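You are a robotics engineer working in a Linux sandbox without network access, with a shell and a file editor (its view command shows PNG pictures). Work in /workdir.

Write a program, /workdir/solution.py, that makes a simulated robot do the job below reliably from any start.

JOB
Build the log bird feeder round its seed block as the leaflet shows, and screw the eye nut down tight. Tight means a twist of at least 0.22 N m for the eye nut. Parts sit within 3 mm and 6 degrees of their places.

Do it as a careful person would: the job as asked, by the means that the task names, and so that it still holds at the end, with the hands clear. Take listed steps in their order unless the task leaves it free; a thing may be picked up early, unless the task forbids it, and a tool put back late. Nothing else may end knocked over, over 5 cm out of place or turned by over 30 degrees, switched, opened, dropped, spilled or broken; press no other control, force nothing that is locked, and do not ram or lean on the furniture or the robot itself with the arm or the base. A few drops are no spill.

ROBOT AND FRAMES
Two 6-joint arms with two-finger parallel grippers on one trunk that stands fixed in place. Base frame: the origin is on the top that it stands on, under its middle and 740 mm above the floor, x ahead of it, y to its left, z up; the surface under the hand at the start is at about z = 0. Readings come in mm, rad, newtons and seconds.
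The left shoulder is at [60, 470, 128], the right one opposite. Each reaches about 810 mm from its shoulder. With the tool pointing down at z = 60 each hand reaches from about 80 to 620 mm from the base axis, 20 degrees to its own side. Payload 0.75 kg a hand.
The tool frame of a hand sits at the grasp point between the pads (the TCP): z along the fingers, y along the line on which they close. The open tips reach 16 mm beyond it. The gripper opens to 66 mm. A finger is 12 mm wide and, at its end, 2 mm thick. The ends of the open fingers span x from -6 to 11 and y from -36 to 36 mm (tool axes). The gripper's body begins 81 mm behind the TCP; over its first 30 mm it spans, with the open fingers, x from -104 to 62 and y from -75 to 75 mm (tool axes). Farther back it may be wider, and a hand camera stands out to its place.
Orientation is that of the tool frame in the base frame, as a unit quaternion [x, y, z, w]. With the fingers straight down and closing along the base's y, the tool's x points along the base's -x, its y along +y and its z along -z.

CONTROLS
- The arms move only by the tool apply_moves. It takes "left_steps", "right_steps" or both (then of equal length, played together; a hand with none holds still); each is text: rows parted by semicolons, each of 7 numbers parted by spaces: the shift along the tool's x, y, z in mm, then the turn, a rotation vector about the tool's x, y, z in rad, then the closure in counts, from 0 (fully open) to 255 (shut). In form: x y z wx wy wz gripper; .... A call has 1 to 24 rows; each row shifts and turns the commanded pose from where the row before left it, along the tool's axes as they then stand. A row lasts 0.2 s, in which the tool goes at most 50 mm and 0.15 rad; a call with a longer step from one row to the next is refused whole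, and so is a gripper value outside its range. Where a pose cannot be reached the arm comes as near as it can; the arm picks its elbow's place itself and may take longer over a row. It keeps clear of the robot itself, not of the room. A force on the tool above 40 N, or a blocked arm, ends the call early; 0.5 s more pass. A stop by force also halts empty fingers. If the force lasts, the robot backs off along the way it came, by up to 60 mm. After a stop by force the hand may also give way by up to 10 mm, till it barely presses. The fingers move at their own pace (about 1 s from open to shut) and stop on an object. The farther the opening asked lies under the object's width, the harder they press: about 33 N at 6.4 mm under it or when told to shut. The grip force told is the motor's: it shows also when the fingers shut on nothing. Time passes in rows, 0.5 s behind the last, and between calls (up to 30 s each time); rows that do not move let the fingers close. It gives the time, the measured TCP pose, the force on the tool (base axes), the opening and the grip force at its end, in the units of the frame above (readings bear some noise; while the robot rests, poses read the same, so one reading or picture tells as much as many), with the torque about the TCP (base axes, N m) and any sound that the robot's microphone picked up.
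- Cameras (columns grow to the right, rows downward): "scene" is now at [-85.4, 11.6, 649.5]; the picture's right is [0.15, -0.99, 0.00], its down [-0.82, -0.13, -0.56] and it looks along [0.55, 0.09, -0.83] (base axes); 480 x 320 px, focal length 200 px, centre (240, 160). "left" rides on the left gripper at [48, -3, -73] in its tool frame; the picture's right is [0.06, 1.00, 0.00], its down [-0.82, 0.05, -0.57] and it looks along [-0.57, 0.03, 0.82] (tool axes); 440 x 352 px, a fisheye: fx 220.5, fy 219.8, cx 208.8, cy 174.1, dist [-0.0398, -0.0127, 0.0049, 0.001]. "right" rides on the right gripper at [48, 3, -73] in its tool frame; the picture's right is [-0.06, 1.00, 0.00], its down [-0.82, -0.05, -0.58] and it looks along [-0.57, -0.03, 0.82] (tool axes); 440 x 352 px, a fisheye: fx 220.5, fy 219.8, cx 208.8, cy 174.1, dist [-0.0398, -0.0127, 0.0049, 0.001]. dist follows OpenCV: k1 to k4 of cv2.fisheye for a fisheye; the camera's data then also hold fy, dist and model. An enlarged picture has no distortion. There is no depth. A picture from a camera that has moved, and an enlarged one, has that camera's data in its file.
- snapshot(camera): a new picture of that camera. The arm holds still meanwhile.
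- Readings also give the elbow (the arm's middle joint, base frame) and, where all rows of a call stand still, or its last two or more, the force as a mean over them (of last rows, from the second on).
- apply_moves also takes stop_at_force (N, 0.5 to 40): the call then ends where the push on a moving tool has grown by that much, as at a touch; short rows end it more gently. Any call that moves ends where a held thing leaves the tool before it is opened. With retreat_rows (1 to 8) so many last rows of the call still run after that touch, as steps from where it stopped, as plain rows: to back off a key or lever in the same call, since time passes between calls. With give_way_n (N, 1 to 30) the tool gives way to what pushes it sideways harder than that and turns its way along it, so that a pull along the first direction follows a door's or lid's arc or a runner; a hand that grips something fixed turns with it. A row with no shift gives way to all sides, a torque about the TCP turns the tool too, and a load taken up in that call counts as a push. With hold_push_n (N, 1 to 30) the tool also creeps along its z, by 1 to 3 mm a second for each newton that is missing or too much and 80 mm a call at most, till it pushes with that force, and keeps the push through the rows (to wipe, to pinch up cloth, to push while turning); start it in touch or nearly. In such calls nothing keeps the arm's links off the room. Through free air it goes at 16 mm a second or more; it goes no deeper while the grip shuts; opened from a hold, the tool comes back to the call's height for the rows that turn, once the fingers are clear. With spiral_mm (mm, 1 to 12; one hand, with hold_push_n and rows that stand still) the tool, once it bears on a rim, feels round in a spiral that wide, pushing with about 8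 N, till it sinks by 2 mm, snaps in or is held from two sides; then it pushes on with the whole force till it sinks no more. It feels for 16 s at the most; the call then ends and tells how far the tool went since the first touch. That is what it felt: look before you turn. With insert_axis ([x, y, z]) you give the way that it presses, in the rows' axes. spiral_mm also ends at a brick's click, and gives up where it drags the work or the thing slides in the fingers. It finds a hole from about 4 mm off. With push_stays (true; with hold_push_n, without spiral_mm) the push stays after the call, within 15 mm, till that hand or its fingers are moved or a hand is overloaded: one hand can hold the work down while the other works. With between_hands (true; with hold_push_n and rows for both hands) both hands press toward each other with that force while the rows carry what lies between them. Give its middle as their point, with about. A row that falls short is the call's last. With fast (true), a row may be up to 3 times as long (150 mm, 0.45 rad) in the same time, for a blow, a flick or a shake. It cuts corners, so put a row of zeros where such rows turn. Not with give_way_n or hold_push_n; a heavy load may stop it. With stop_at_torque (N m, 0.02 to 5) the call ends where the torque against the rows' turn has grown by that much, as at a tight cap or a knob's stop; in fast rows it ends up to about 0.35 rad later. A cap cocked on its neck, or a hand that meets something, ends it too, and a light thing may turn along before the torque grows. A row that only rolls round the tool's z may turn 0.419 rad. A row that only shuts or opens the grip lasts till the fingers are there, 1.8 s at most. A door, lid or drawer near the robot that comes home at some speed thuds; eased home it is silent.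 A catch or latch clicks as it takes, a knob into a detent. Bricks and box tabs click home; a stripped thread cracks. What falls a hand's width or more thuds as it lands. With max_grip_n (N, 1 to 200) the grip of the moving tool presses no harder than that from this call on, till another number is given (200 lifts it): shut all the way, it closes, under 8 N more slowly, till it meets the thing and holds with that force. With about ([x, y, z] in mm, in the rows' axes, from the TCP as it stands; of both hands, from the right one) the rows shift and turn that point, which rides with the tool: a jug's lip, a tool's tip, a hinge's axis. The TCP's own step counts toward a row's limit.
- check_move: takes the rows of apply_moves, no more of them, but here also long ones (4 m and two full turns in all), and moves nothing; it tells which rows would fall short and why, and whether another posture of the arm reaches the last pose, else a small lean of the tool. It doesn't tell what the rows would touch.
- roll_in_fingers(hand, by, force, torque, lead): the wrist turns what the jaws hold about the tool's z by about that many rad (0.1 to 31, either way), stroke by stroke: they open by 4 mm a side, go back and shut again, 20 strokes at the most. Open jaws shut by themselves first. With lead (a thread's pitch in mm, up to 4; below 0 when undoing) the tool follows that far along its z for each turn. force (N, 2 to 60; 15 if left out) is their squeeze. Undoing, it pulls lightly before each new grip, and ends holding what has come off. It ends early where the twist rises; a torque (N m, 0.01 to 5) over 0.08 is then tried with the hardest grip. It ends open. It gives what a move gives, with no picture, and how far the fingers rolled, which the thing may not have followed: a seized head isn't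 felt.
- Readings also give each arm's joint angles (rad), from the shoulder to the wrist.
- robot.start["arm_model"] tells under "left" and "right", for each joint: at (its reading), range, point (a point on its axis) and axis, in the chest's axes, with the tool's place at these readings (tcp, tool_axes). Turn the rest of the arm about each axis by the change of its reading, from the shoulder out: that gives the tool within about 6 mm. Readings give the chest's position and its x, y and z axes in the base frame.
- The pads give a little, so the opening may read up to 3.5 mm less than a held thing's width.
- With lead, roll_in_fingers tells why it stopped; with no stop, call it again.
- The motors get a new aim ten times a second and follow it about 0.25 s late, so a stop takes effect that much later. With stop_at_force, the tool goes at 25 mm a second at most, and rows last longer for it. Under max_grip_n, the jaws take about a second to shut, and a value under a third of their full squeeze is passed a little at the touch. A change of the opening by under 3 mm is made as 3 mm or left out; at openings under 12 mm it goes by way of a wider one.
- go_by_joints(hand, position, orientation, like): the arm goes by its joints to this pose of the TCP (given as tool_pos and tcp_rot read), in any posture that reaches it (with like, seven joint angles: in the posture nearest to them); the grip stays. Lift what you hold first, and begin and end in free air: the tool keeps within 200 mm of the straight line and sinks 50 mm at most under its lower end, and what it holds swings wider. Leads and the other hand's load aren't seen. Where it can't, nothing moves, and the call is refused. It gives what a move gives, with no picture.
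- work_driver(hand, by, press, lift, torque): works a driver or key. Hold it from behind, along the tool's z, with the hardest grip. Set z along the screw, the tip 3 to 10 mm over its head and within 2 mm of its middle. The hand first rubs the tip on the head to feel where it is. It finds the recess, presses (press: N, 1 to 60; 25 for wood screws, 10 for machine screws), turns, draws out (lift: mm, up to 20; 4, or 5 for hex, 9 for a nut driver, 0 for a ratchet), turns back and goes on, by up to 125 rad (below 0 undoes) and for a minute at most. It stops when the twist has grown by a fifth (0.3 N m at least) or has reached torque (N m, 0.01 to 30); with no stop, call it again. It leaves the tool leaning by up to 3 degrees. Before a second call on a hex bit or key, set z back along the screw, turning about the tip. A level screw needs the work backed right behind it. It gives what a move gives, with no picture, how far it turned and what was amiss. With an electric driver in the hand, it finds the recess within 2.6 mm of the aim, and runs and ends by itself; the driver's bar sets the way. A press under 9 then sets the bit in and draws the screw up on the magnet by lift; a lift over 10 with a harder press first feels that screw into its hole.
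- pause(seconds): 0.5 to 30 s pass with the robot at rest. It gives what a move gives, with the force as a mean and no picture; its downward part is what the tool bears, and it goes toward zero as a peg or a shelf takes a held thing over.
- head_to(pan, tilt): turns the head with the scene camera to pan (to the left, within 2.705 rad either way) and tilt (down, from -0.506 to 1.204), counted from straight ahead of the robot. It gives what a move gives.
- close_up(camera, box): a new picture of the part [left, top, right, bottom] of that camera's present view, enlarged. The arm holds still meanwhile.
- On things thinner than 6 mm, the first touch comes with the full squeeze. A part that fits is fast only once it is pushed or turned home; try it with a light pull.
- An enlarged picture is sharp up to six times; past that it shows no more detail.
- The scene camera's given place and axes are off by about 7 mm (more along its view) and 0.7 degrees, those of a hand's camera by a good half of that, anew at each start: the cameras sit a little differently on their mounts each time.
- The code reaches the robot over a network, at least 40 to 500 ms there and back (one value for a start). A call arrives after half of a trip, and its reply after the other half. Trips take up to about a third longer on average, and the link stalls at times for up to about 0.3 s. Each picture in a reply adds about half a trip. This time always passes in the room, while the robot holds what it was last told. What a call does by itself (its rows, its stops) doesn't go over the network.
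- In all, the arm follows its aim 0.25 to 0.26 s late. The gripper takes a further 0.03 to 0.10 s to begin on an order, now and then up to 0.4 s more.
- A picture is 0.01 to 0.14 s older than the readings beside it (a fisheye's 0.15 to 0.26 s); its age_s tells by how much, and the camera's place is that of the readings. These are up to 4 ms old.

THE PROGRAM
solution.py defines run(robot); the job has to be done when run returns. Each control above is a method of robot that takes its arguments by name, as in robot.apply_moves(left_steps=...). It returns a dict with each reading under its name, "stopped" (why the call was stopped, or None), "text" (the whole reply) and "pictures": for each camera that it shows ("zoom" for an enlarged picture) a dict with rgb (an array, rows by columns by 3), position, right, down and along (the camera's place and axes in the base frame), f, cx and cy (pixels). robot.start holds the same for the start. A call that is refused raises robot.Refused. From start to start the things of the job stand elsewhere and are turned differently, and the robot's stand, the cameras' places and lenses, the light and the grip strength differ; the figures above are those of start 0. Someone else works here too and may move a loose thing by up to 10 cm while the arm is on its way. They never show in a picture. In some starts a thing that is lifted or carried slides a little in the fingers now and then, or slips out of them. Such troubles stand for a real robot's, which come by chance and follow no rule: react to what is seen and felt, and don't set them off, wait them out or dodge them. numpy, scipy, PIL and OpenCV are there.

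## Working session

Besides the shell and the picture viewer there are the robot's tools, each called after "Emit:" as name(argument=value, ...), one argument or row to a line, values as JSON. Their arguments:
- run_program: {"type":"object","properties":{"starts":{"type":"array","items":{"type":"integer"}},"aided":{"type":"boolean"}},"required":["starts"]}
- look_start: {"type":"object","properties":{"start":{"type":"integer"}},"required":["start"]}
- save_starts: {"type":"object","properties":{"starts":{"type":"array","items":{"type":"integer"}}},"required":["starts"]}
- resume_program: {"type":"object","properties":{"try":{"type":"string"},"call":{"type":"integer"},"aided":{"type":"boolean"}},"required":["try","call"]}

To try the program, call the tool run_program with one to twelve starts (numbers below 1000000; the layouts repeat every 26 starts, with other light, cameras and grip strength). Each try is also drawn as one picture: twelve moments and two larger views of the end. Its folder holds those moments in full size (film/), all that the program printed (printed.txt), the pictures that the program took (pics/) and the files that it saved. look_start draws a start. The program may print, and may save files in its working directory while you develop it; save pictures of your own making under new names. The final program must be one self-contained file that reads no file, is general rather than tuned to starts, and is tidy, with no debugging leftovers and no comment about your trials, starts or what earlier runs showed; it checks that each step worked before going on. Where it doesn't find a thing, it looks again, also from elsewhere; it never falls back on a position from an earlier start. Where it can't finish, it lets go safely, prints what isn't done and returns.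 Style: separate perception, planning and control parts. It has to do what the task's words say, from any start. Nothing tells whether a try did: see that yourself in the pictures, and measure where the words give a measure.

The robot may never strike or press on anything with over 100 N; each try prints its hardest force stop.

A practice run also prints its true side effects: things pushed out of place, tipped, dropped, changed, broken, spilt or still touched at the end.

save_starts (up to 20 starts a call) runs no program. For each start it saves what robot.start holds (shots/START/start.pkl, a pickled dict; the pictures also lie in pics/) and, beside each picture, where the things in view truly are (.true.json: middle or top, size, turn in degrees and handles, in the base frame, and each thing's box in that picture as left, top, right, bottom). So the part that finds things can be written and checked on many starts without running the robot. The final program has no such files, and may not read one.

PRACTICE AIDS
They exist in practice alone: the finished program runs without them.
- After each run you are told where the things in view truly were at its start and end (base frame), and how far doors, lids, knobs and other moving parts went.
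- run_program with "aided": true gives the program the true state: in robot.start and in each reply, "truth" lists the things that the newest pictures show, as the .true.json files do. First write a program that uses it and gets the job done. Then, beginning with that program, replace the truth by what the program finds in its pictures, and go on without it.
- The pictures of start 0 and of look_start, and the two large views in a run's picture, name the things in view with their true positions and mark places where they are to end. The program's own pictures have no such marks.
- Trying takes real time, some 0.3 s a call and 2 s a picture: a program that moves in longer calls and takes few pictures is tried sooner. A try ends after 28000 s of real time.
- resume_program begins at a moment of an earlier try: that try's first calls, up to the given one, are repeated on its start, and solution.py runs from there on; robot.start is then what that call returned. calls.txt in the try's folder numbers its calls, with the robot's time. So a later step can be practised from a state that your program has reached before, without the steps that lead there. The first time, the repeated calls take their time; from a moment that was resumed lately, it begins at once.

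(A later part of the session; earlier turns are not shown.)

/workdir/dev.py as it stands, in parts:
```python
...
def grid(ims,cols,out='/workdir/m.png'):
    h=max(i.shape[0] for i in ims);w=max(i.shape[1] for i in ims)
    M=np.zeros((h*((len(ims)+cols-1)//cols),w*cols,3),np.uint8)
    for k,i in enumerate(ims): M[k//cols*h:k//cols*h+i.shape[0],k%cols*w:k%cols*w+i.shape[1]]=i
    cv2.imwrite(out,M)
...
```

Emit:
run_program(
  starts=[28,31,33,37,40,43,47,50,51,35],
)

```text
start 28: the program ran to its end; ended at 12 s after 12 calls; force stops 0; side effects: none; picture: runs/012_start28/film.png
truly, at the start (base frame, mm): feeder floor middle [447.0, 12.0, 103.0], turned 88.0 degrees; notched log middle [598.0, -336.0, 26.0], turned 90.0 degrees; notched log middle [598.0, -184.0, 26.0], turned 90.0 degrees; notched log middle [554.0, -336.0, 26.0], turned 90.0 degrees; notched log middle [554.0, -184.0, 26.0], turned 90.0 degrees; notched log middle [510.0, -336.0, 26.0], turned 90.0 degrees; notched log middle [510.0, -184.0, 26.0], turned 90.0 degrees; notched log middle [466.0, -336.0, 26.0], turned 90.0 degrees; notched log middle [466.0, -184.0, 26.0], turned 90.0 degrees; notched log middle [422.0, -336.0, 26.0], turned 90.0 degrees; notched log middle [422.0, -184.0, 26.0], turned 90.0 degrees; seed block middle [700.0, 167.0, 26.0], turned -83.0 degrees; gable middle [458.0, 150.0, 46.0], turned 177.0 degrees; gable middle [461.0, 194.0, 46.0], turned 177.0 degrees; feeder roof middle [412.0, 348.0, 47.0], turned 87.0 degrees; copper collar middle [598.0, 252.0, 16.0], turned 87.0 degrees
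truly, at the end (base frame, mm): feeder floor middle [447.0, 12.0, 103.0], turned 88.0 degrees; notched log middle [598.0, -336.0, 26.0], turned 90.0 degrees; notched log middle [598.0, -184.0, 26.0], turned 90.0 degrees; notched log middle [554.0, -336.0, 26.0], turned 90.0 degrees; notched log middle [554.0, -184.0, 26.0], turned 90.0 degrees; notched log middle [510.0, -336.0, 26.0], turned 90.0 degrees; notched log middle [510.0, -184.0, 26.0], turned 90.0 degrees; notched log middle [466.0, -336.0, 26.0], turned 90.0 degrees; notched log middle [466.0, -184.0, 26.0], turned 90.0 degrees; notched log middle [422.0, -336.0, 26.0], turned 90.0 degrees; notched log middle [422.0, -184.0, 26.0], turned 90.0 degrees; seed block middle [700.0, 167.0, 26.0], turned -83.0 degrees; gable middle [458.0, 150.0, 46.0], turned 177.0 degrees; gable middle [461.0, 194.0, 46.0], turned 177.0 degrees; feeder roof middle [412.0, 348.0, 47.0], turned 87.0 degrees; copper collar middle [598.0, 252.0, 16.0], turned 87.0 degrees
left None [ -5.06 -17.58   6.34   2.    -3.16  -7.06] 3.4
right None [ -3.23 -13.61  -0.64   2.     5.84  -3.23] 6.7
[[113.04 106.34]
 [358.33 106.62]
 [ 48.78 219.1 ]
 [418.2  219.73]
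 [239.88  83.68]]

start 31: the program ran to its end; ended at 11 s after 12 calls; force stops 0; side effects: none; picture: runs/012_start31/film.png
truly, at the start (base frame, mm): feeder floor middle [421.0, 46.0, 103.0], turned -89.0 degrees; notched log middle [548.0, -286.0, 26.0], turned 90.0 degrees; notched log middle [548.0, -134.0, 26.0], turned 90.0 degrees; notched log middle [504.0, -286.0, 26.0], turned 90.0 degrees; notched log middle [504.0, -134.0, 26.0], turned 90.0 degrees; notched log middle [460.0, -286.0, 26.0], turned 90.0 degrees; notched log middle [460.0, -134.0, 26.0], turned 90.0 degrees; notched log middle [416.0, -286.0, 26.0], turned 90.0 degrees; notched log middle [416.0, -134.0, 26.0], turned 90.0 degrees; notched log middle [372.0, -286.0, 26.0], turned 90.0 degrees; notched log middle [372.0, -134.0, 26.0], turned 90.0 degrees; seed block middle [539.0, 124.0, 27.0], turned -5.0 degrees; gable middle [578.0, 305.0, 25.0], turned 5.0 degrees; gable middle [415.0, 254.0, 46.0], turned -180.0 degrees; feeder roof middle [393.0, 433.0, 46.0], turned 126.0 degrees; eye nut middle [566.0, 407.0, 18.0], turned 155.0 degrees
truly, at the end (base frame, mm): feeder floor middle [421.0, 46.0, 103.0], turned -89.0 degrees; notched log middle [548.0, -286.0, 26.0], turned 90.0 degrees; notched log middle [548.0, -134.0, 26.0], turned 90.0 degrees; notched log middle [504.0, -286.0, 26.0], turned 90.0 degrees; notched log middle [504.0, -134.0, 26.0], turned 90.0 degrees; notched log middle [460.0, -286.0, 26.0], turned 90.0 degrees; notched log middle [460.0, -134.0, 26.0], turned 90.0 degrees; notched log middle [416.0, -286.0, 26.0], turned 90.0 degrees; notched log middle [416.0, -134.0, 26.0], turned 90.0 degrees; notched log middle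 [372.0, -286.0, 26.0], turned 90.0 degrees; notched log middle [372.0, -134.0, 26.0], turned 90.0 degrees; seed block middle [539.0, 124.0, 27.0], turned -5.0 degrees; gable middle [578.0, 305.0, 25.0], turned 5.0 degrees; gable middle [415.0, 254.0, 46.0], turned -180.0 degrees; feeder roof middle [393.0, 433.0, 46.0], turned 126.0 degrees; eye nut middle [566.0, 407.0, 18.0], turned 155.0 degrees
left None [ -5.08 -20.04   5.39  -2.     0.24  -4.08] 3.1
right None [ -3.24 -14.06   2.41   2.     5.25  -1.24] 6.5
[[122.71 110.86]
 [348.76 110.96]
 [ 63.42 214.92]
 [404.05 215.15]
 [239.62  89.92]]

start 33: the program ran to its end; ended at 9 s after 12 calls; force stops 0; side effects: none; picture: runs/012_start33/film.png
truly, at the start (base frame, mm): feeder floor middle [423.0, -44.0, 103.0], turned 90.0 degrees; notched log middle [548.0, -386.0, 26.0], turned 90.0 degrees; notched log middle [548.0, -234.0, 26.0], turned 90.0 degrees; notched log middle [504.0, -386.0, 26.0], turned 90.0 degrees; notched log middle [504.0, -234.0, 26.0], turned 90.0 degrees; notched log middle [460.0, -386.0, 26.0], turned 90.0 degrees; notched log middle [460.0, -234.0, 26.0], turned 90.0 degrees; notched log middle [416.0, -386.0, 26.0], turned 90.0 degrees; notched log middle [416.0, -234.0, 26.0], turned 90.0 degrees; notched log middle [372.0, -386.0, 26.0], turned 90.0 degrees; notched log middle [309.0, -335.0, 11.0], turned -102.0 degrees; seed block middle [622.0, 42.0, 26.0], turned -141.0 degrees; gable middle [415.0, 110.0, 46.0], turned -180.0 degrees; gable middle [415.0, 154.0, 46.0], turned -180.0 degrees; feeder roof middle [404.0, 347.0, 45.0], turned -112.0 degrees; copper collar middle [441.0, 198.0, 16.0], turned 8.0 degrees
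truly, at the end (base frame, mm): feeder floor middle [423.0, -44.0, 103.0], turned 90.0 degrees; notched log middle [548.0, -386.0, 26.0], turned 90.0 degrees; notched log middle [548.0, -234.0, 26.0], turned 90.0 degrees; notched log middle [504.0, -386.0, 26.0], turned 90.0 degrees; notched log middle [504.0, -234.0, 26.0], turned 90.0 degrees; notched log middle [460.0, -386.0, 26.0], turned 90.0 degrees; notched log middle [460.0, -234.0, 26.0], turned 90.0 degrees; notched log middle [416.0, -386.0, 26.0], turned 90.0 degrees; notched log middle [416.0, -234.0, 26.0], turned 90.0 degrees; notched log middle [372.0, -386.0, 26.0], turned 90.0 degrees; notched log middle [309.0, -335.0, 11.0], turned -102.0 degrees; seed block middle [622.0, 42.0, 26.0], turned -141.0 degrees; gable middle [415.0, 110.0, 46.0], turned -180.0 degrees; gable middle [415.0, 154.0, 46.0], turned -180.0 degrees; feeder roof middle [404.0, 347.0, 45.0], turned -112.0 degrees; copper collar middle [441.0, 198.0, 16.0], turned 8.0 degrees
left None [ -2.38 -17.18   0.33   3.    -2.55  -0.38] 3.4
right None [ -4.87 -13.1   -1.73   5.     4.43   1.13] 6.4
[[104.13 102.77]
 [366.15 102.89]
 [ 35.52 223.34]
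 [430.12 223.6 ]
 [239.64  78.47]]

start 37: the program ran to its end; ended at 8 s after 12 calls; force stops 0; side effects: none; picture: runs/012_start37/film.png
truly, at the start (base frame, mm): feeder floor middle [465.0, 16.0, 103.0], turned 87.0 degrees; notched log middle [598.0, -336.0, 26.0], turned 90.0 degrees; notched log middle [598.0, -184.0, 26.0], turned 90.0 degrees; notched log middle [554.0, -336.0, 26.0], turned 90.0 degrees; notched log middle [554.0, -184.0, 26.0], turned 90.0 degrees; notched log middle [510.0, -336.0, 26.0], turned 90.0 degrees; notched log middle [510.0, -184.0, 26.0], turned 90.0 degrees; notched log middle [466.0, -336.0, 26.0], turned 90.0 degrees; notched log middle [466.0, -184.0, 26.0], turned 90.0 degrees; notched log middle [422.0, -336.0, 26.0], turned 90.0 degrees; notched log middle [342.0, -158.0, 11.0], turned -85.0 degrees; seed block middle [631.0, 205.0, 49.0], turned 67.0 degrees; gable middle [465.0, 160.0, 46.0], turned -180.0 degrees; gable middle [500.0, 229.0, 42.0], turned 178.0 degrees; feeder roof middle [404.0, 392.0, 42.0], turned 25.0 degrees; copper collar middle [598.0, 270.0, 16.0], turned 90.0 degrees
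truly, at the end (base frame, mm): feeder floor middle [465.0, 16.0, 103.0], turned 87.0 degrees; notched log middle [598.0, -336.0, 26.0], turned 90.0 degrees; notched log middle [598.0, -184.0, 26.0], turned 90.0 degrees; notched log middle [554.0, -336.0, 26.0], turned 90.0 degrees; notched log middle [554.0, -184.0, 26.0], turned 90.0 degrees; notched log middle [510.0, -336.0, 26.0], turned 90.0 degrees; notched log middle [510.0, -184.0, 26.0], turned 90.0 degrees; notched log middle [466.0, -336.0, 26.0], turned 90.0 degrees; notched log middle [466.0, -184.0, 26.0], turned 90.0 degrees; notched log middle [422.0, -336.0, 26.0], turned 90.0 degrees; notched log middle [342.0, -158.0, 11.0], turned -85.0 degrees; seed block middle [631.0, 205.0, 49.0], turned 67.0 degrees; gable middle [465.0, 160.0, 46.0], turned -180.0 degrees; gable middle [500.0, 229.0, 42.0], turned 178.0 degrees; feeder roof middle [404.0, 392.0, 42.0], turned 25.0 degrees; copper collar middle [598.0, 270.0, 16.0], turned 90.0 degrees
left None [  0.74 -20.25   3.88   0.     1.96   0.74] 3.0
right None [  2.91 -18.22   3.86   0.     1.96   2.91] 5.8
[[101.21 101.86]
 [368.84 101.92]
 [ 31.07 225.08]
 [434.3  225.24]
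 [239.63  77.03]]

start 40: the program ran to its end; ended at 11 s after 12 calls; force stops 0; side effects: none; picture: runs/012_start40/film.png
truly, at the start (base frame, mm): feeder floor middle [443.0, 60.0, 103.0], turned 101.0 degrees; notched log middle [598.0, -286.0, 26.0], turned 90.0 degrees; notched log middle [598.0, -134.0, 26.0], turned 90.0 degrees; notched log middle [554.0, -286.0, 26.0], turned 90.0 degrees; notched log middle [554.0, -134.0, 26.0], turned 90.0 degrees; notched log middle [510.0, -286.0, 26.0], turned 90.0 degrees; notched log middle [510.0, -134.0, 26.0], turned 90.0 degrees; notched log middle [466.0, -286.0, 26.0], turned 90.0 degrees; notched log middle [466.0, -134.0, 26.0], turned 90.0 degrees; notched log middle [422.0, -286.0, 26.0], turned 90.0 degrees; notched log middle [422.0, -134.0, 26.0], turned 90.0 degrees; seed block middle [627.0, 219.0, 49.0], turned -150.0 degrees; gable middle [458.0, 207.0, 46.0], turned 180.0 degrees; gable middle [458.0, 251.0, 46.0], turned 180.0 degrees; feeder roof middle [381.0, 423.0, 45.0], turned -127.0 degrees; lamp battery middle [270.0, -670.0, 141.0], turned 94.0 degrees
truly, at the end (base frame, mm): feeder floor middle [443.0, 60.0, 103.0], turned 101.0 degrees; notched log middle [598.0, -286.0, 26.0], turned 90.0 degrees; notched log middle [598.0, -134.0, 26.0], turned 90.0 degrees; notched log middle [554.0, -286.0, 26.0], turned 90.0 degrees; notched log middle [554.0, -134.0, 26.0], turned 90.0 degrees; notched log middle [510.0, -286.0, 26.0], turned 90.0 degrees; notched log middle [510.0, -134.0, 26.0], turned 90.0 degrees; notched log middle [466.0, -286.0, 26.0], turned 90.0 degrees; notched log middle [466.0, -134.0, 26.0], turned 90.0 degrees; notched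 log middle [422.0, -286.0, 26.0], turned 90.0 degrees; notched log middle [422.0, -134.0, 26.0], turned 90.0 degrees; seed block middle [627.0, 219.0, 49.0], turned -150.0 degrees; gable middle [458.0, 207.0, 46.0], turned 180.0 degrees; gable middle [458.0, 251.0, 46.0], turned 180.0 degrees; feeder roof middle [381.0, 423.0, 45.0], turned -127.0 degrees; eye nut middle [620.0, 378.0, 17.0], turned 63.0 degrees
left None [ -1.21 -17.29   3.1    0.     0.79   0.79] 3.3
right None [  2.96 -19.26   3.08   2.     0.78  -0.04] 6.5
[[126.79 112.03]
 [345.44 112.28]
 [ 69.58 212.53]
 [398.77 213.1 ]
 [239.86  91.83]]

start 43: the program ran to its end; ended at 9 s after 12 calls; force stops 0; side effects: none; picture: runs/012_start43/film.png
truly, at the start (base frame, mm): feeder floor middle [429.0, 61.0, 103.0], turned 92.0 degrees; notched log middle [548.0, -286.0, 26.0], turned 90.0 degrees; notched log middle [548.0, -134.0, 26.0], turned 90.0 degrees; notched log middle [504.0, -286.0, 26.0], turned 90.0 degrees; notched log middle [504.0, -134.0, 26.0], turned 90.0 degrees; notched log middle [460.0, -286.0, 26.0], turned 90.0 degrees; notched log middle [460.0, -134.0, 26.0], turned 90.0 degrees; notched log middle [416.0, -286.0, 26.0], turned 90.0 degrees; notched log middle [416.0, -134.0, 26.0], turned 90.0 degrees; notched log middle [372.0, -286.0, 26.0], turned 90.0 degrees; notched log middle [372.0, -134.0, 26.0], turned 90.0 degrees; seed block middle [524.0, 563.0, 27.0], turned -173.0 degrees; gable middle [400.0, 214.0, 46.0], turned 178.0 degrees; gable middle [401.0, 258.0, 46.0], turned 178.0 degrees; feeder roof middle [350.0, 385.0, 48.0], turned -93.0 degrees; eye nut middle [566.0, 415.0, 18.0], turned 25.0 degrees
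truly, at the end (base frame, mm): feeder floor middle [429.0, 61.0, 103.0], turned 92.0 degrees; notched log middle [548.0, -286.0, 26.0], turned 90.0 degrees; notched log middle [548.0, -134.0, 26.0], turned 90.0 degrees; notched log middle [504.0, -286.0, 26.0], turned 90.0 degrees; notched log middle [504.0, -134.0, 26.0], turned 90.0 degrees; notched log middle [460.0, -286.0, 26.0], turned 90.0 degrees; notched log middle [460.0, -134.0, 26.0], turned 90.0 degrees; notched log middle [416.0, -286.0, 26.0], turned 90.0 degrees; notched log middle [416.0, -134.0, 26.0], turned 90.0 degrees; notched log middle [372.0, -286.0, 26.0], turned 90.0 degrees; notched log middle [372.0, -134.0, 26.0], turned 90.0 degrees; seed block middle [524.0, 563.0, 27.0], turned -173.0 degrees; gable middle [400.0, 214.0, 46.0], turned 178.0 degrees; gable middle [401.0, 258.0, 46.0], turned 178.0 degrees; feeder roof middle [350.0, 385.0, 48.0], turned -93.0 degrees; eye nut middle [566.0, 415.0, 18.0], turned 25.0 degrees
left None [ -3.64 -17.66   1.74   0.     3.51   0.36] 3.1
right None [ -4.64 -19.66   4.74   2.     0.51  -1.64] 6.3
[[121.96 110.64]
 [349.43 110.71]
 [ 62.29 215.39]
 [405.11 215.55]
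 [239.61  89.56]]

start 47: the program ran to its end; ended at 11 s after 12 calls; force stops 0; side effects: none; picture: runs/012_start47/film.png
truly, at the start (base frame, mm): feeder floor middle [441.0, 14.0, 103.0], turned 2.0 degrees; notched log middle [598.0, -336.0, 26.0], turned 90.0 degrees; notched log middle [598.0, -184.0, 26.0], turned 90.0 degrees; notched log middle [554.0, -336.0, 26.0], turned 90.0 degrees; notched log middle [554.0, -184.0, 26.0], turned 90.0 degrees; notched log middle [510.0, -336.0, 26.0], turned 90.0 degrees; notched log middle [510.0, -184.0, 26.0], turned 90.0 degrees; notched log middle [466.0, -336.0, 26.0], turned 90.0 degrees; notched log middle [466.0, -184.0, 26.0], turned 90.0 degrees; notched log middle [422.0, -336.0, 26.0], turned 90.0 degrees; notched log middle [422.0, -184.0, 26.0], turned 90.0 degrees; seed block middle [598.0, 180.0, 49.0], turned 90.0 degrees; gable middle [465.0, 160.0, 46.0], turned -180.0 degrees; gable middle [465.0, 204.0, 46.0], turned -180.0 degrees; feeder roof middle [463.0, 367.0, 48.0], turned -77.0 degrees; eye nut middle [598.0, 350.0, 33.0], turned 90.0 degrees
truly, at the end (base frame, mm): feeder floor middle [441.0, 14.0, 103.0], turned 2.0 degrees; notched log middle [598.0, -336.0, 26.0], turned 90.0 degrees; notched log middle [598.0, -184.0, 26.0], turned 90.0 degrees; notched log middle [554.0, -336.0, 26.0], turned 90.0 degrees; notched log middle [554.0, -184.0, 26.0], turned 90.0 degrees; notched log middle [510.0, -336.0, 26.0], turned 90.0 degrees; notched log middle [510.0, -184.0, 26.0], turned 90.0 degrees; notched log middle [466.0, -336.0, 26.0], turned 90.0 degrees; notched log middle [466.0, -184.0, 26.0], turned 90.0 degrees; notched log middle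 [422.0, -336.0, 26.0], turned 90.0 degrees; notched log middle [422.0, -184.0, 26.0], turned 90.0 degrees; seed block middle [598.0, 180.0, 49.0], turned 90.0 degrees; gable middle [465.0, 160.0, 46.0], turned -180.0 degrees; gable middle [465.0, 204.0, 46.0], turned -180.0 degrees; feeder roof middle [463.0, 367.0, 48.0], turned -77.0 degrees; eye nut middle [598.0, 350.0, 33.0], turned 90.0 degrees
left None [ -1.64 -15.6    1.35   0.     1.84  -4.64] 3.4
right None [  3.36 -15.6   -0.65  -2.     3.84   3.36] 6.6
[[128.39 112.67]
 [343.3  112.7 ]
 [ 72.29 211.55]
 [395.66 211.61]
 [239.55  92.68]]

start 50: the program ran to its end; ended at 9 s after 12 calls; force stops 0; side effects: none; picture: runs/012_start50/film.png
truly, at the start (base frame, mm): feeder floor middle [417.0, 31.0, 103.0], turned -177.0 degrees; notched log middle [548.0, -336.0, 26.0], turned 90.0 degrees; notched log middle [548.0, -184.0, 26.0], turned 90.0 degrees; notched log middle [504.0, -336.0, 26.0], turned 90.0 degrees; notched log middle [504.0, -184.0, 26.0], turned 90.0 degrees; notched log middle [460.0, -336.0, 26.0], turned 90.0 degrees; notched log middle [460.0, -184.0, 26.0], turned 90.0 degrees; notched log middle [416.0, -336.0, 26.0], turned 90.0 degrees; notched log middle [416.0, -184.0, 26.0], turned 90.0 degrees; notched log middle [372.0, -336.0, 26.0], turned 90.0 degrees; notched log middle [317.0, -184.0, 11.0], turned -101.0 degrees; seed block middle [643.0, 170.0, 26.0], turned 89.0 degrees; gable middle [407.0, 184.0, 46.0], turned 176.0 degrees; gable middle [410.0, 228.0, 46.0], turned 176.0 degrees; feeder roof middle [402.0, 386.0, 48.0], turned -28.0 degrees; copper collar middle [571.0, 265.0, 16.0], turned -57.0 degrees
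truly, at the end (base frame, mm): feeder floor middle [417.0, 31.0, 103.0], turned -177.0 degrees; notched log middle [548.0, -336.0, 26.0], turned 90.0 degrees; notched log middle [548.0, -184.0, 26.0], turned 90.0 degrees; notched log middle [504.0, -336.0, 26.0], turned 90.0 degrees; notched log middle [504.0, -184.0, 26.0], turned 90.0 degrees; notched log middle [460.0, -336.0, 26.0], turned 90.0 degrees; notched log middle [460.0, -184.0, 26.0], turned 90.0 degrees; notched log middle [416.0, -336.0, 26.0], turned 90.0 degrees; notched log middle [416.0, -184.0, 26.0], turned 90.0 degrees; notched log middle [372.0, -336.0, 26.0], turned 90.0 degrees; notched log middle [317.0, -184.0, 11.0], turned -101.0 degrees; seed block middle [643.0, 170.0, 26.0], turned 89.0 degrees; gable middle [407.0, 184.0, 46.0], turned 176.0 degrees; gable middle [410.0, 228.0, 46.0], turned 176.0 degrees; feeder roof middle [402.0, 386.0, 48.0], turned -28.0 degrees; copper collar middle [571.0, 265.0, 16.0], turned -57.0 degrees
left None [ -5.06 -15.65   1.73   0.     3.51  -5.06] 3.2
right None [  0.77 -15.68   1.75   0.    -3.48   2.77] 6.4
[[127.32 112.92]
 [344.08 112.88]
 [ 70.5  212.79]
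 [397.13 212.69]
 [239.45  92.76]]

start 51: the program ran to its end; ended at 8 s after 12 calls; force stops 0; side effects: none; picture: runs/012_start51/film.png
truly, at the start (base frame, mm): feeder floor middle [410.0, 53.0, 103.0], turned 98.0 degrees; notched log middle [548.0, -286.0, 26.0], turned 90.0 degrees; notched log middle [548.0, -134.0, 26.0], turned 90.0 degrees; notched log middle [504.0, -286.0, 26.0], turned 90.0 degrees; notched log middle [504.0, -134.0, 26.0], turned 90.0 degrees; notched log middle [460.0, -286.0, 26.0], turned 90.0 degrees; notched log middle [460.0, -134.0, 26.0], turned 90.0 degrees; notched log middle [416.0, -286.0, 26.0], turned 90.0 degrees; notched log middle [416.0, -134.0, 26.0], turned 90.0 degrees; notched log middle [372.0, -286.0, 26.0], turned 90.0 degrees; notched log middle [285.0, -226.0, 11.0], turned -45.0 degrees; seed block middle [572.0, 235.0, 49.0], turned 124.0 degrees; gable middle [411.0, 206.0, 46.0], turned -174.0 degrees; gable middle [407.0, 250.0, 46.0], turned -174.0 degrees; feeder roof middle [339.0, 419.0, 42.0], turned -59.0 degrees; copper collar middle [540.0, 370.0, 16.0], turned 110.0 degrees
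truly, at the end (base frame, mm): feeder floor middle [410.0, 53.0, 103.0], turned 98.0 degrees; notched log middle [548.0, -286.0, 26.0], turned 90.0 degrees; notched log middle [548.0, -134.0, 26.0], turned 90.0 degrees; notched log middle [504.0, -286.0, 26.0], turned 90.0 degrees; notched log middle [504.0, -134.0, 26.0], turned 90.0 degrees; notched log middle [460.0, -286.0, 26.0], turned 90.0 degrees; notched log middle [460.0, -134.0, 26.0], turned 90.0 degrees; notched log middle [416.0, -286.0, 26.0], turned 90.0 degrees; notched log middle [416.0, -134.0, 26.0], turned 90.0 degrees; notched log middle [372.0, -286.0, 26.0], turned 90.0 degrees; notched log middle [285.0, -226.0, 11.0], turned -45.0 degrees; seed block middle [572.0, 235.0, 49.0], turned 124.0 degrees; gable middle [411.0, 206.0, 46.0], turned -174.0 degrees; gable middle [407.0, 250.0, 46.0], turned -174.0 degrees; feeder roof middle [339.0, 419.0, 42.0], turned -59.0 degrees; copper collar middle [540.0, 370.0, 16.0], turned 110.0 degrees
left None [ -3.23 -13.68  -0.25   2.     5.52  -3.23] 3.0
right None [ -4.06 -17.65   1.73   0.     1.51  -5.06] 5.9
[[112.86 106.69]
 [357.18 106.52]
 [ 48.98 219.28]
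 [416.85 218.9 ]
 [239.25  83.89]]

start 35: the program ran to its end; ended at 9 s after 12 calls; force stops 0; side effects: none; picture: runs/012_start35/film.png
truly, at the start (base frame, mm): feeder floor middle [419.0, -54.0, 103.0], turned 91.0 degrees; notched log middle [548.0, -386.0, 26.0], turned 90.0 degrees; notched log middle [548.0, -234.0, 26.0], turned 90.0 degrees; notched log middle [504.0, -386.0, 26.0], turned 90.0 degrees; notched log middle [504.0, -234.0, 26.0], turned 90.0 degrees; notched log middle [460.0, -386.0, 26.0], turned 90.0 degrees; notched log middle [460.0, -234.0, 26.0], turned 90.0 degrees; notched log middle [416.0, -386.0, 26.0], turned 90.0 degrees; notched log middle [416.0, -234.0, 26.0], turned 90.0 degrees; notched log middle [372.0, -386.0, 26.0], turned 90.0 degrees; notched log middle [372.0, -234.0, 26.0], turned 90.0 degrees; seed block middle [534.0, 132.0, 49.0], turned 88.0 degrees; gable middle [400.0, 117.0, 46.0], turned 178.0 degrees; gable middle [402.0, 161.0, 46.0], turned 178.0 degrees; feeder roof middle [406.0, 333.0, 47.0], turned -76.0 degrees; eye nut middle [574.0, 284.0, 17.0], turned 37.0 degrees
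truly, at the end (base frame, mm): feeder floor middle [419.0, -54.0, 103.0], turned 91.0 degrees; notched log middle [548.0, -386.0, 26.0], turned 90.0 degrees; notched log middle [548.0, -234.0, 26.0], turned 90.0 degrees; notched log middle [504.0, -386.0, 26.0], turned 90.0 degrees; notched log middle [504.0, -234.0, 26.0], turned 90.0 degrees; notched log middle [460.0, -386.0, 26.0], turned 90.0 degrees; notched log middle [460.0, -234.0, 26.0], turned 90.0 degrees; notched log middle [416.0, -386.0, 26.0], turned 90.0 degrees; notched log middle [416.0, -234.0, 26.0], turned 90.0 degrees; notched log middle [372.0, -386.0, 26.0], turned 90.0 degrees; notched log middle [372.0, -234.0, 26.0], turned 90.0 degrees; seed block middle [534.0, 132.0, 49.0], turned 88.0 degrees; gable middle [400.0, 117.0, 46.0], turned 178.0 degrees; gable middle [402.0, 161.0, 46.0], turned 178.0 degrees; feeder roof middle [406.0, 333.0, 47.0], turned -76.0 degrees; eye nut middle [574.0, 284.0, 17.0], turned 37.0 degrees
left None [ -4.06 -15.52   2.94  -2.    -2.83  -4.06] 3.3
right None [ -4.23 -17.54   0.97   3.     4.17  -1.23] 6.2
[[129.81 113.28]
 [342.33 113.42]
 [ 74.25 210.99]
 [394.14 211.33]
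 [239.71  93.58]]
```

```bash
cd /workdir
cat > t13.py <<'EOF'
from dev import *
ims=[]
for s in (28,31,33,35,37,40,43,47,50,51):
    p,Z_=pickle.load(open(f'runs/012_start{s}/data.pkl','rb'))
    im=np.vstack([np.hstack([z['rgb'] for z in Z_[3*j:3*j+3]]) for j in range(2)])
    if s==28: print([(z['f'],z['cx'],z['cy']) for z in Z_],p['f'],p['cx'],p['cy'],p['position'])
    ims.append(im[:560,130:1310,::-1])
grid([cv2.resize(i,None,fx=.8,fy=.8,interpolation=cv2.INTER_AREA) for i in ims[:8]],2)
EOF
python3 t13.py
```

```text
[(875.6, 720.0, 308.0), (875.6, 240.0, 308.0), (875.6, -240.0, 308.0), (875.6, 720.0, -12.0), (875.6, 240.0, -12.0), (875.6, -240.0, -12.0)] 218.9 240.0 160.0 [-79.5   0.1 655.5]
```

View /workdir/m.png

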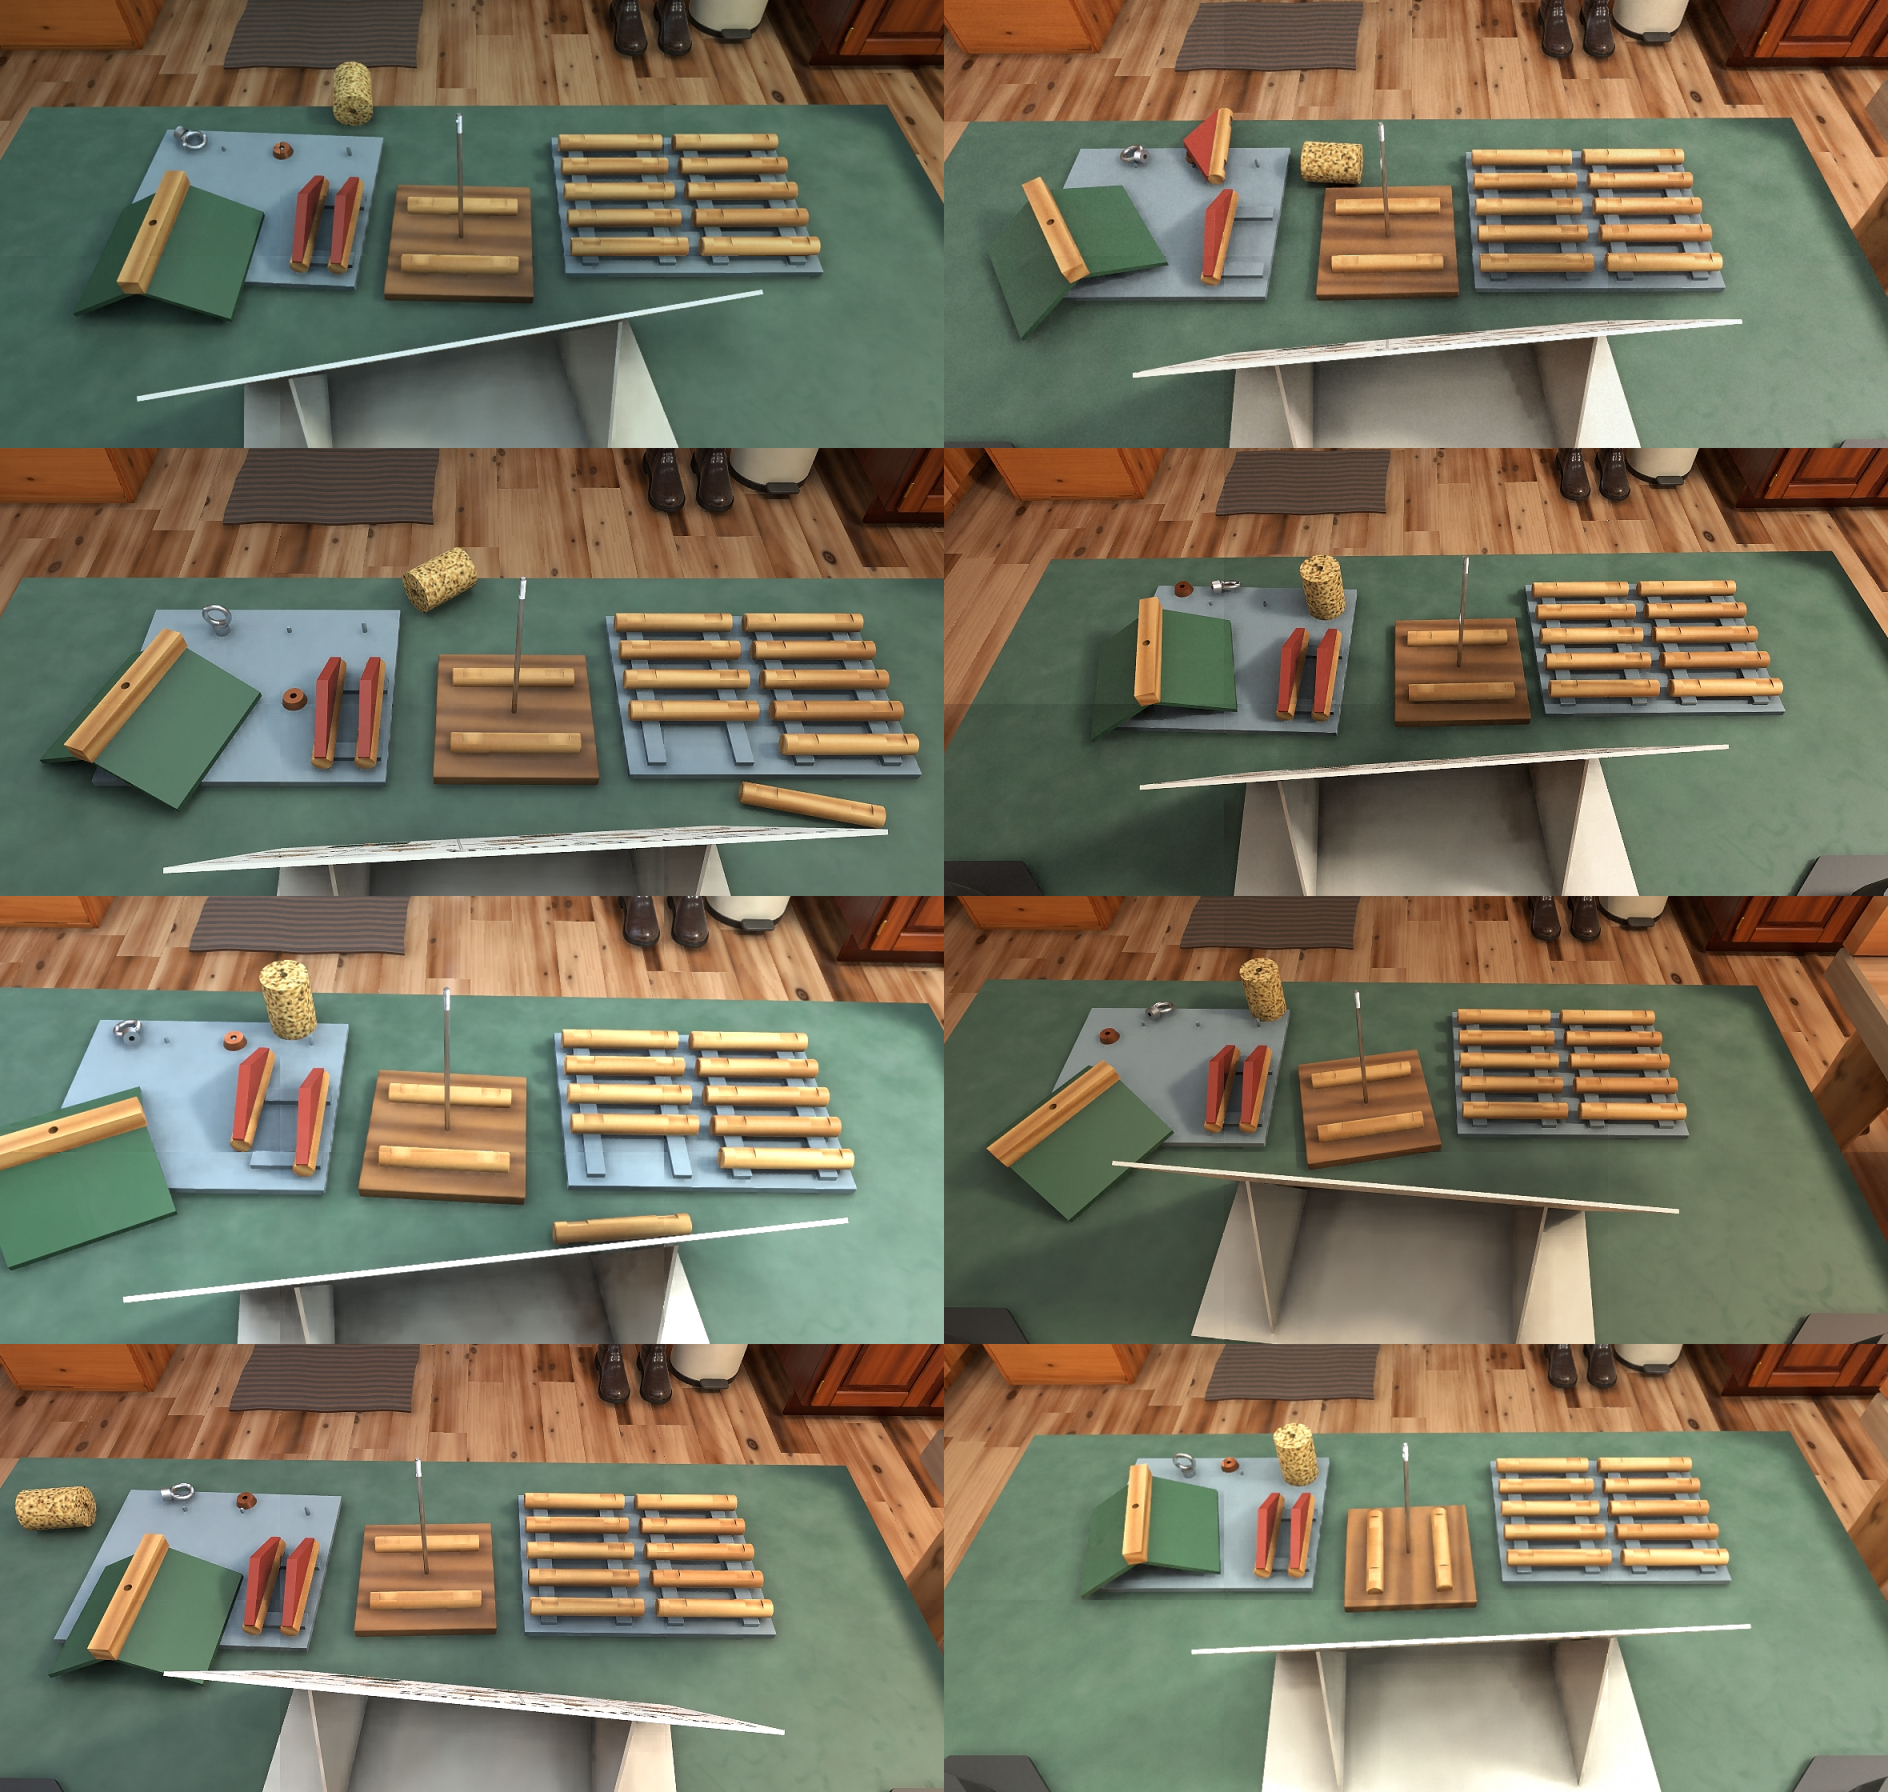

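```bash
cd /workdir && cat > t13.py <<'EOF'
from dev import *
ims=[]
for s,(u,v) in {28:(190,138),31:(190,155),33:(217,170),35:(280,137),37:(128,135),40:(215,115),43:(178,150),47:(240,120)}.items():
    p,Z_=pickle.load(open(f'runs/012_start{s}/data.pkl','rb'))
    im=np.vstack([np.hstack([z['rgb'] for z in Z_[3*j:3*j+3]]) for j in range(2)])
    u=int(u/.8+130);v=int(v/.8)
    ims.append(cv2.resize(im[v-45:v+45,u-60:u+130,::-1],None,fx=4,fy=4,interpolation=cv2.INTER_CUBIC))
grid(ims,2)
EOF
python3 t13.py
```

```text
(no output)
```

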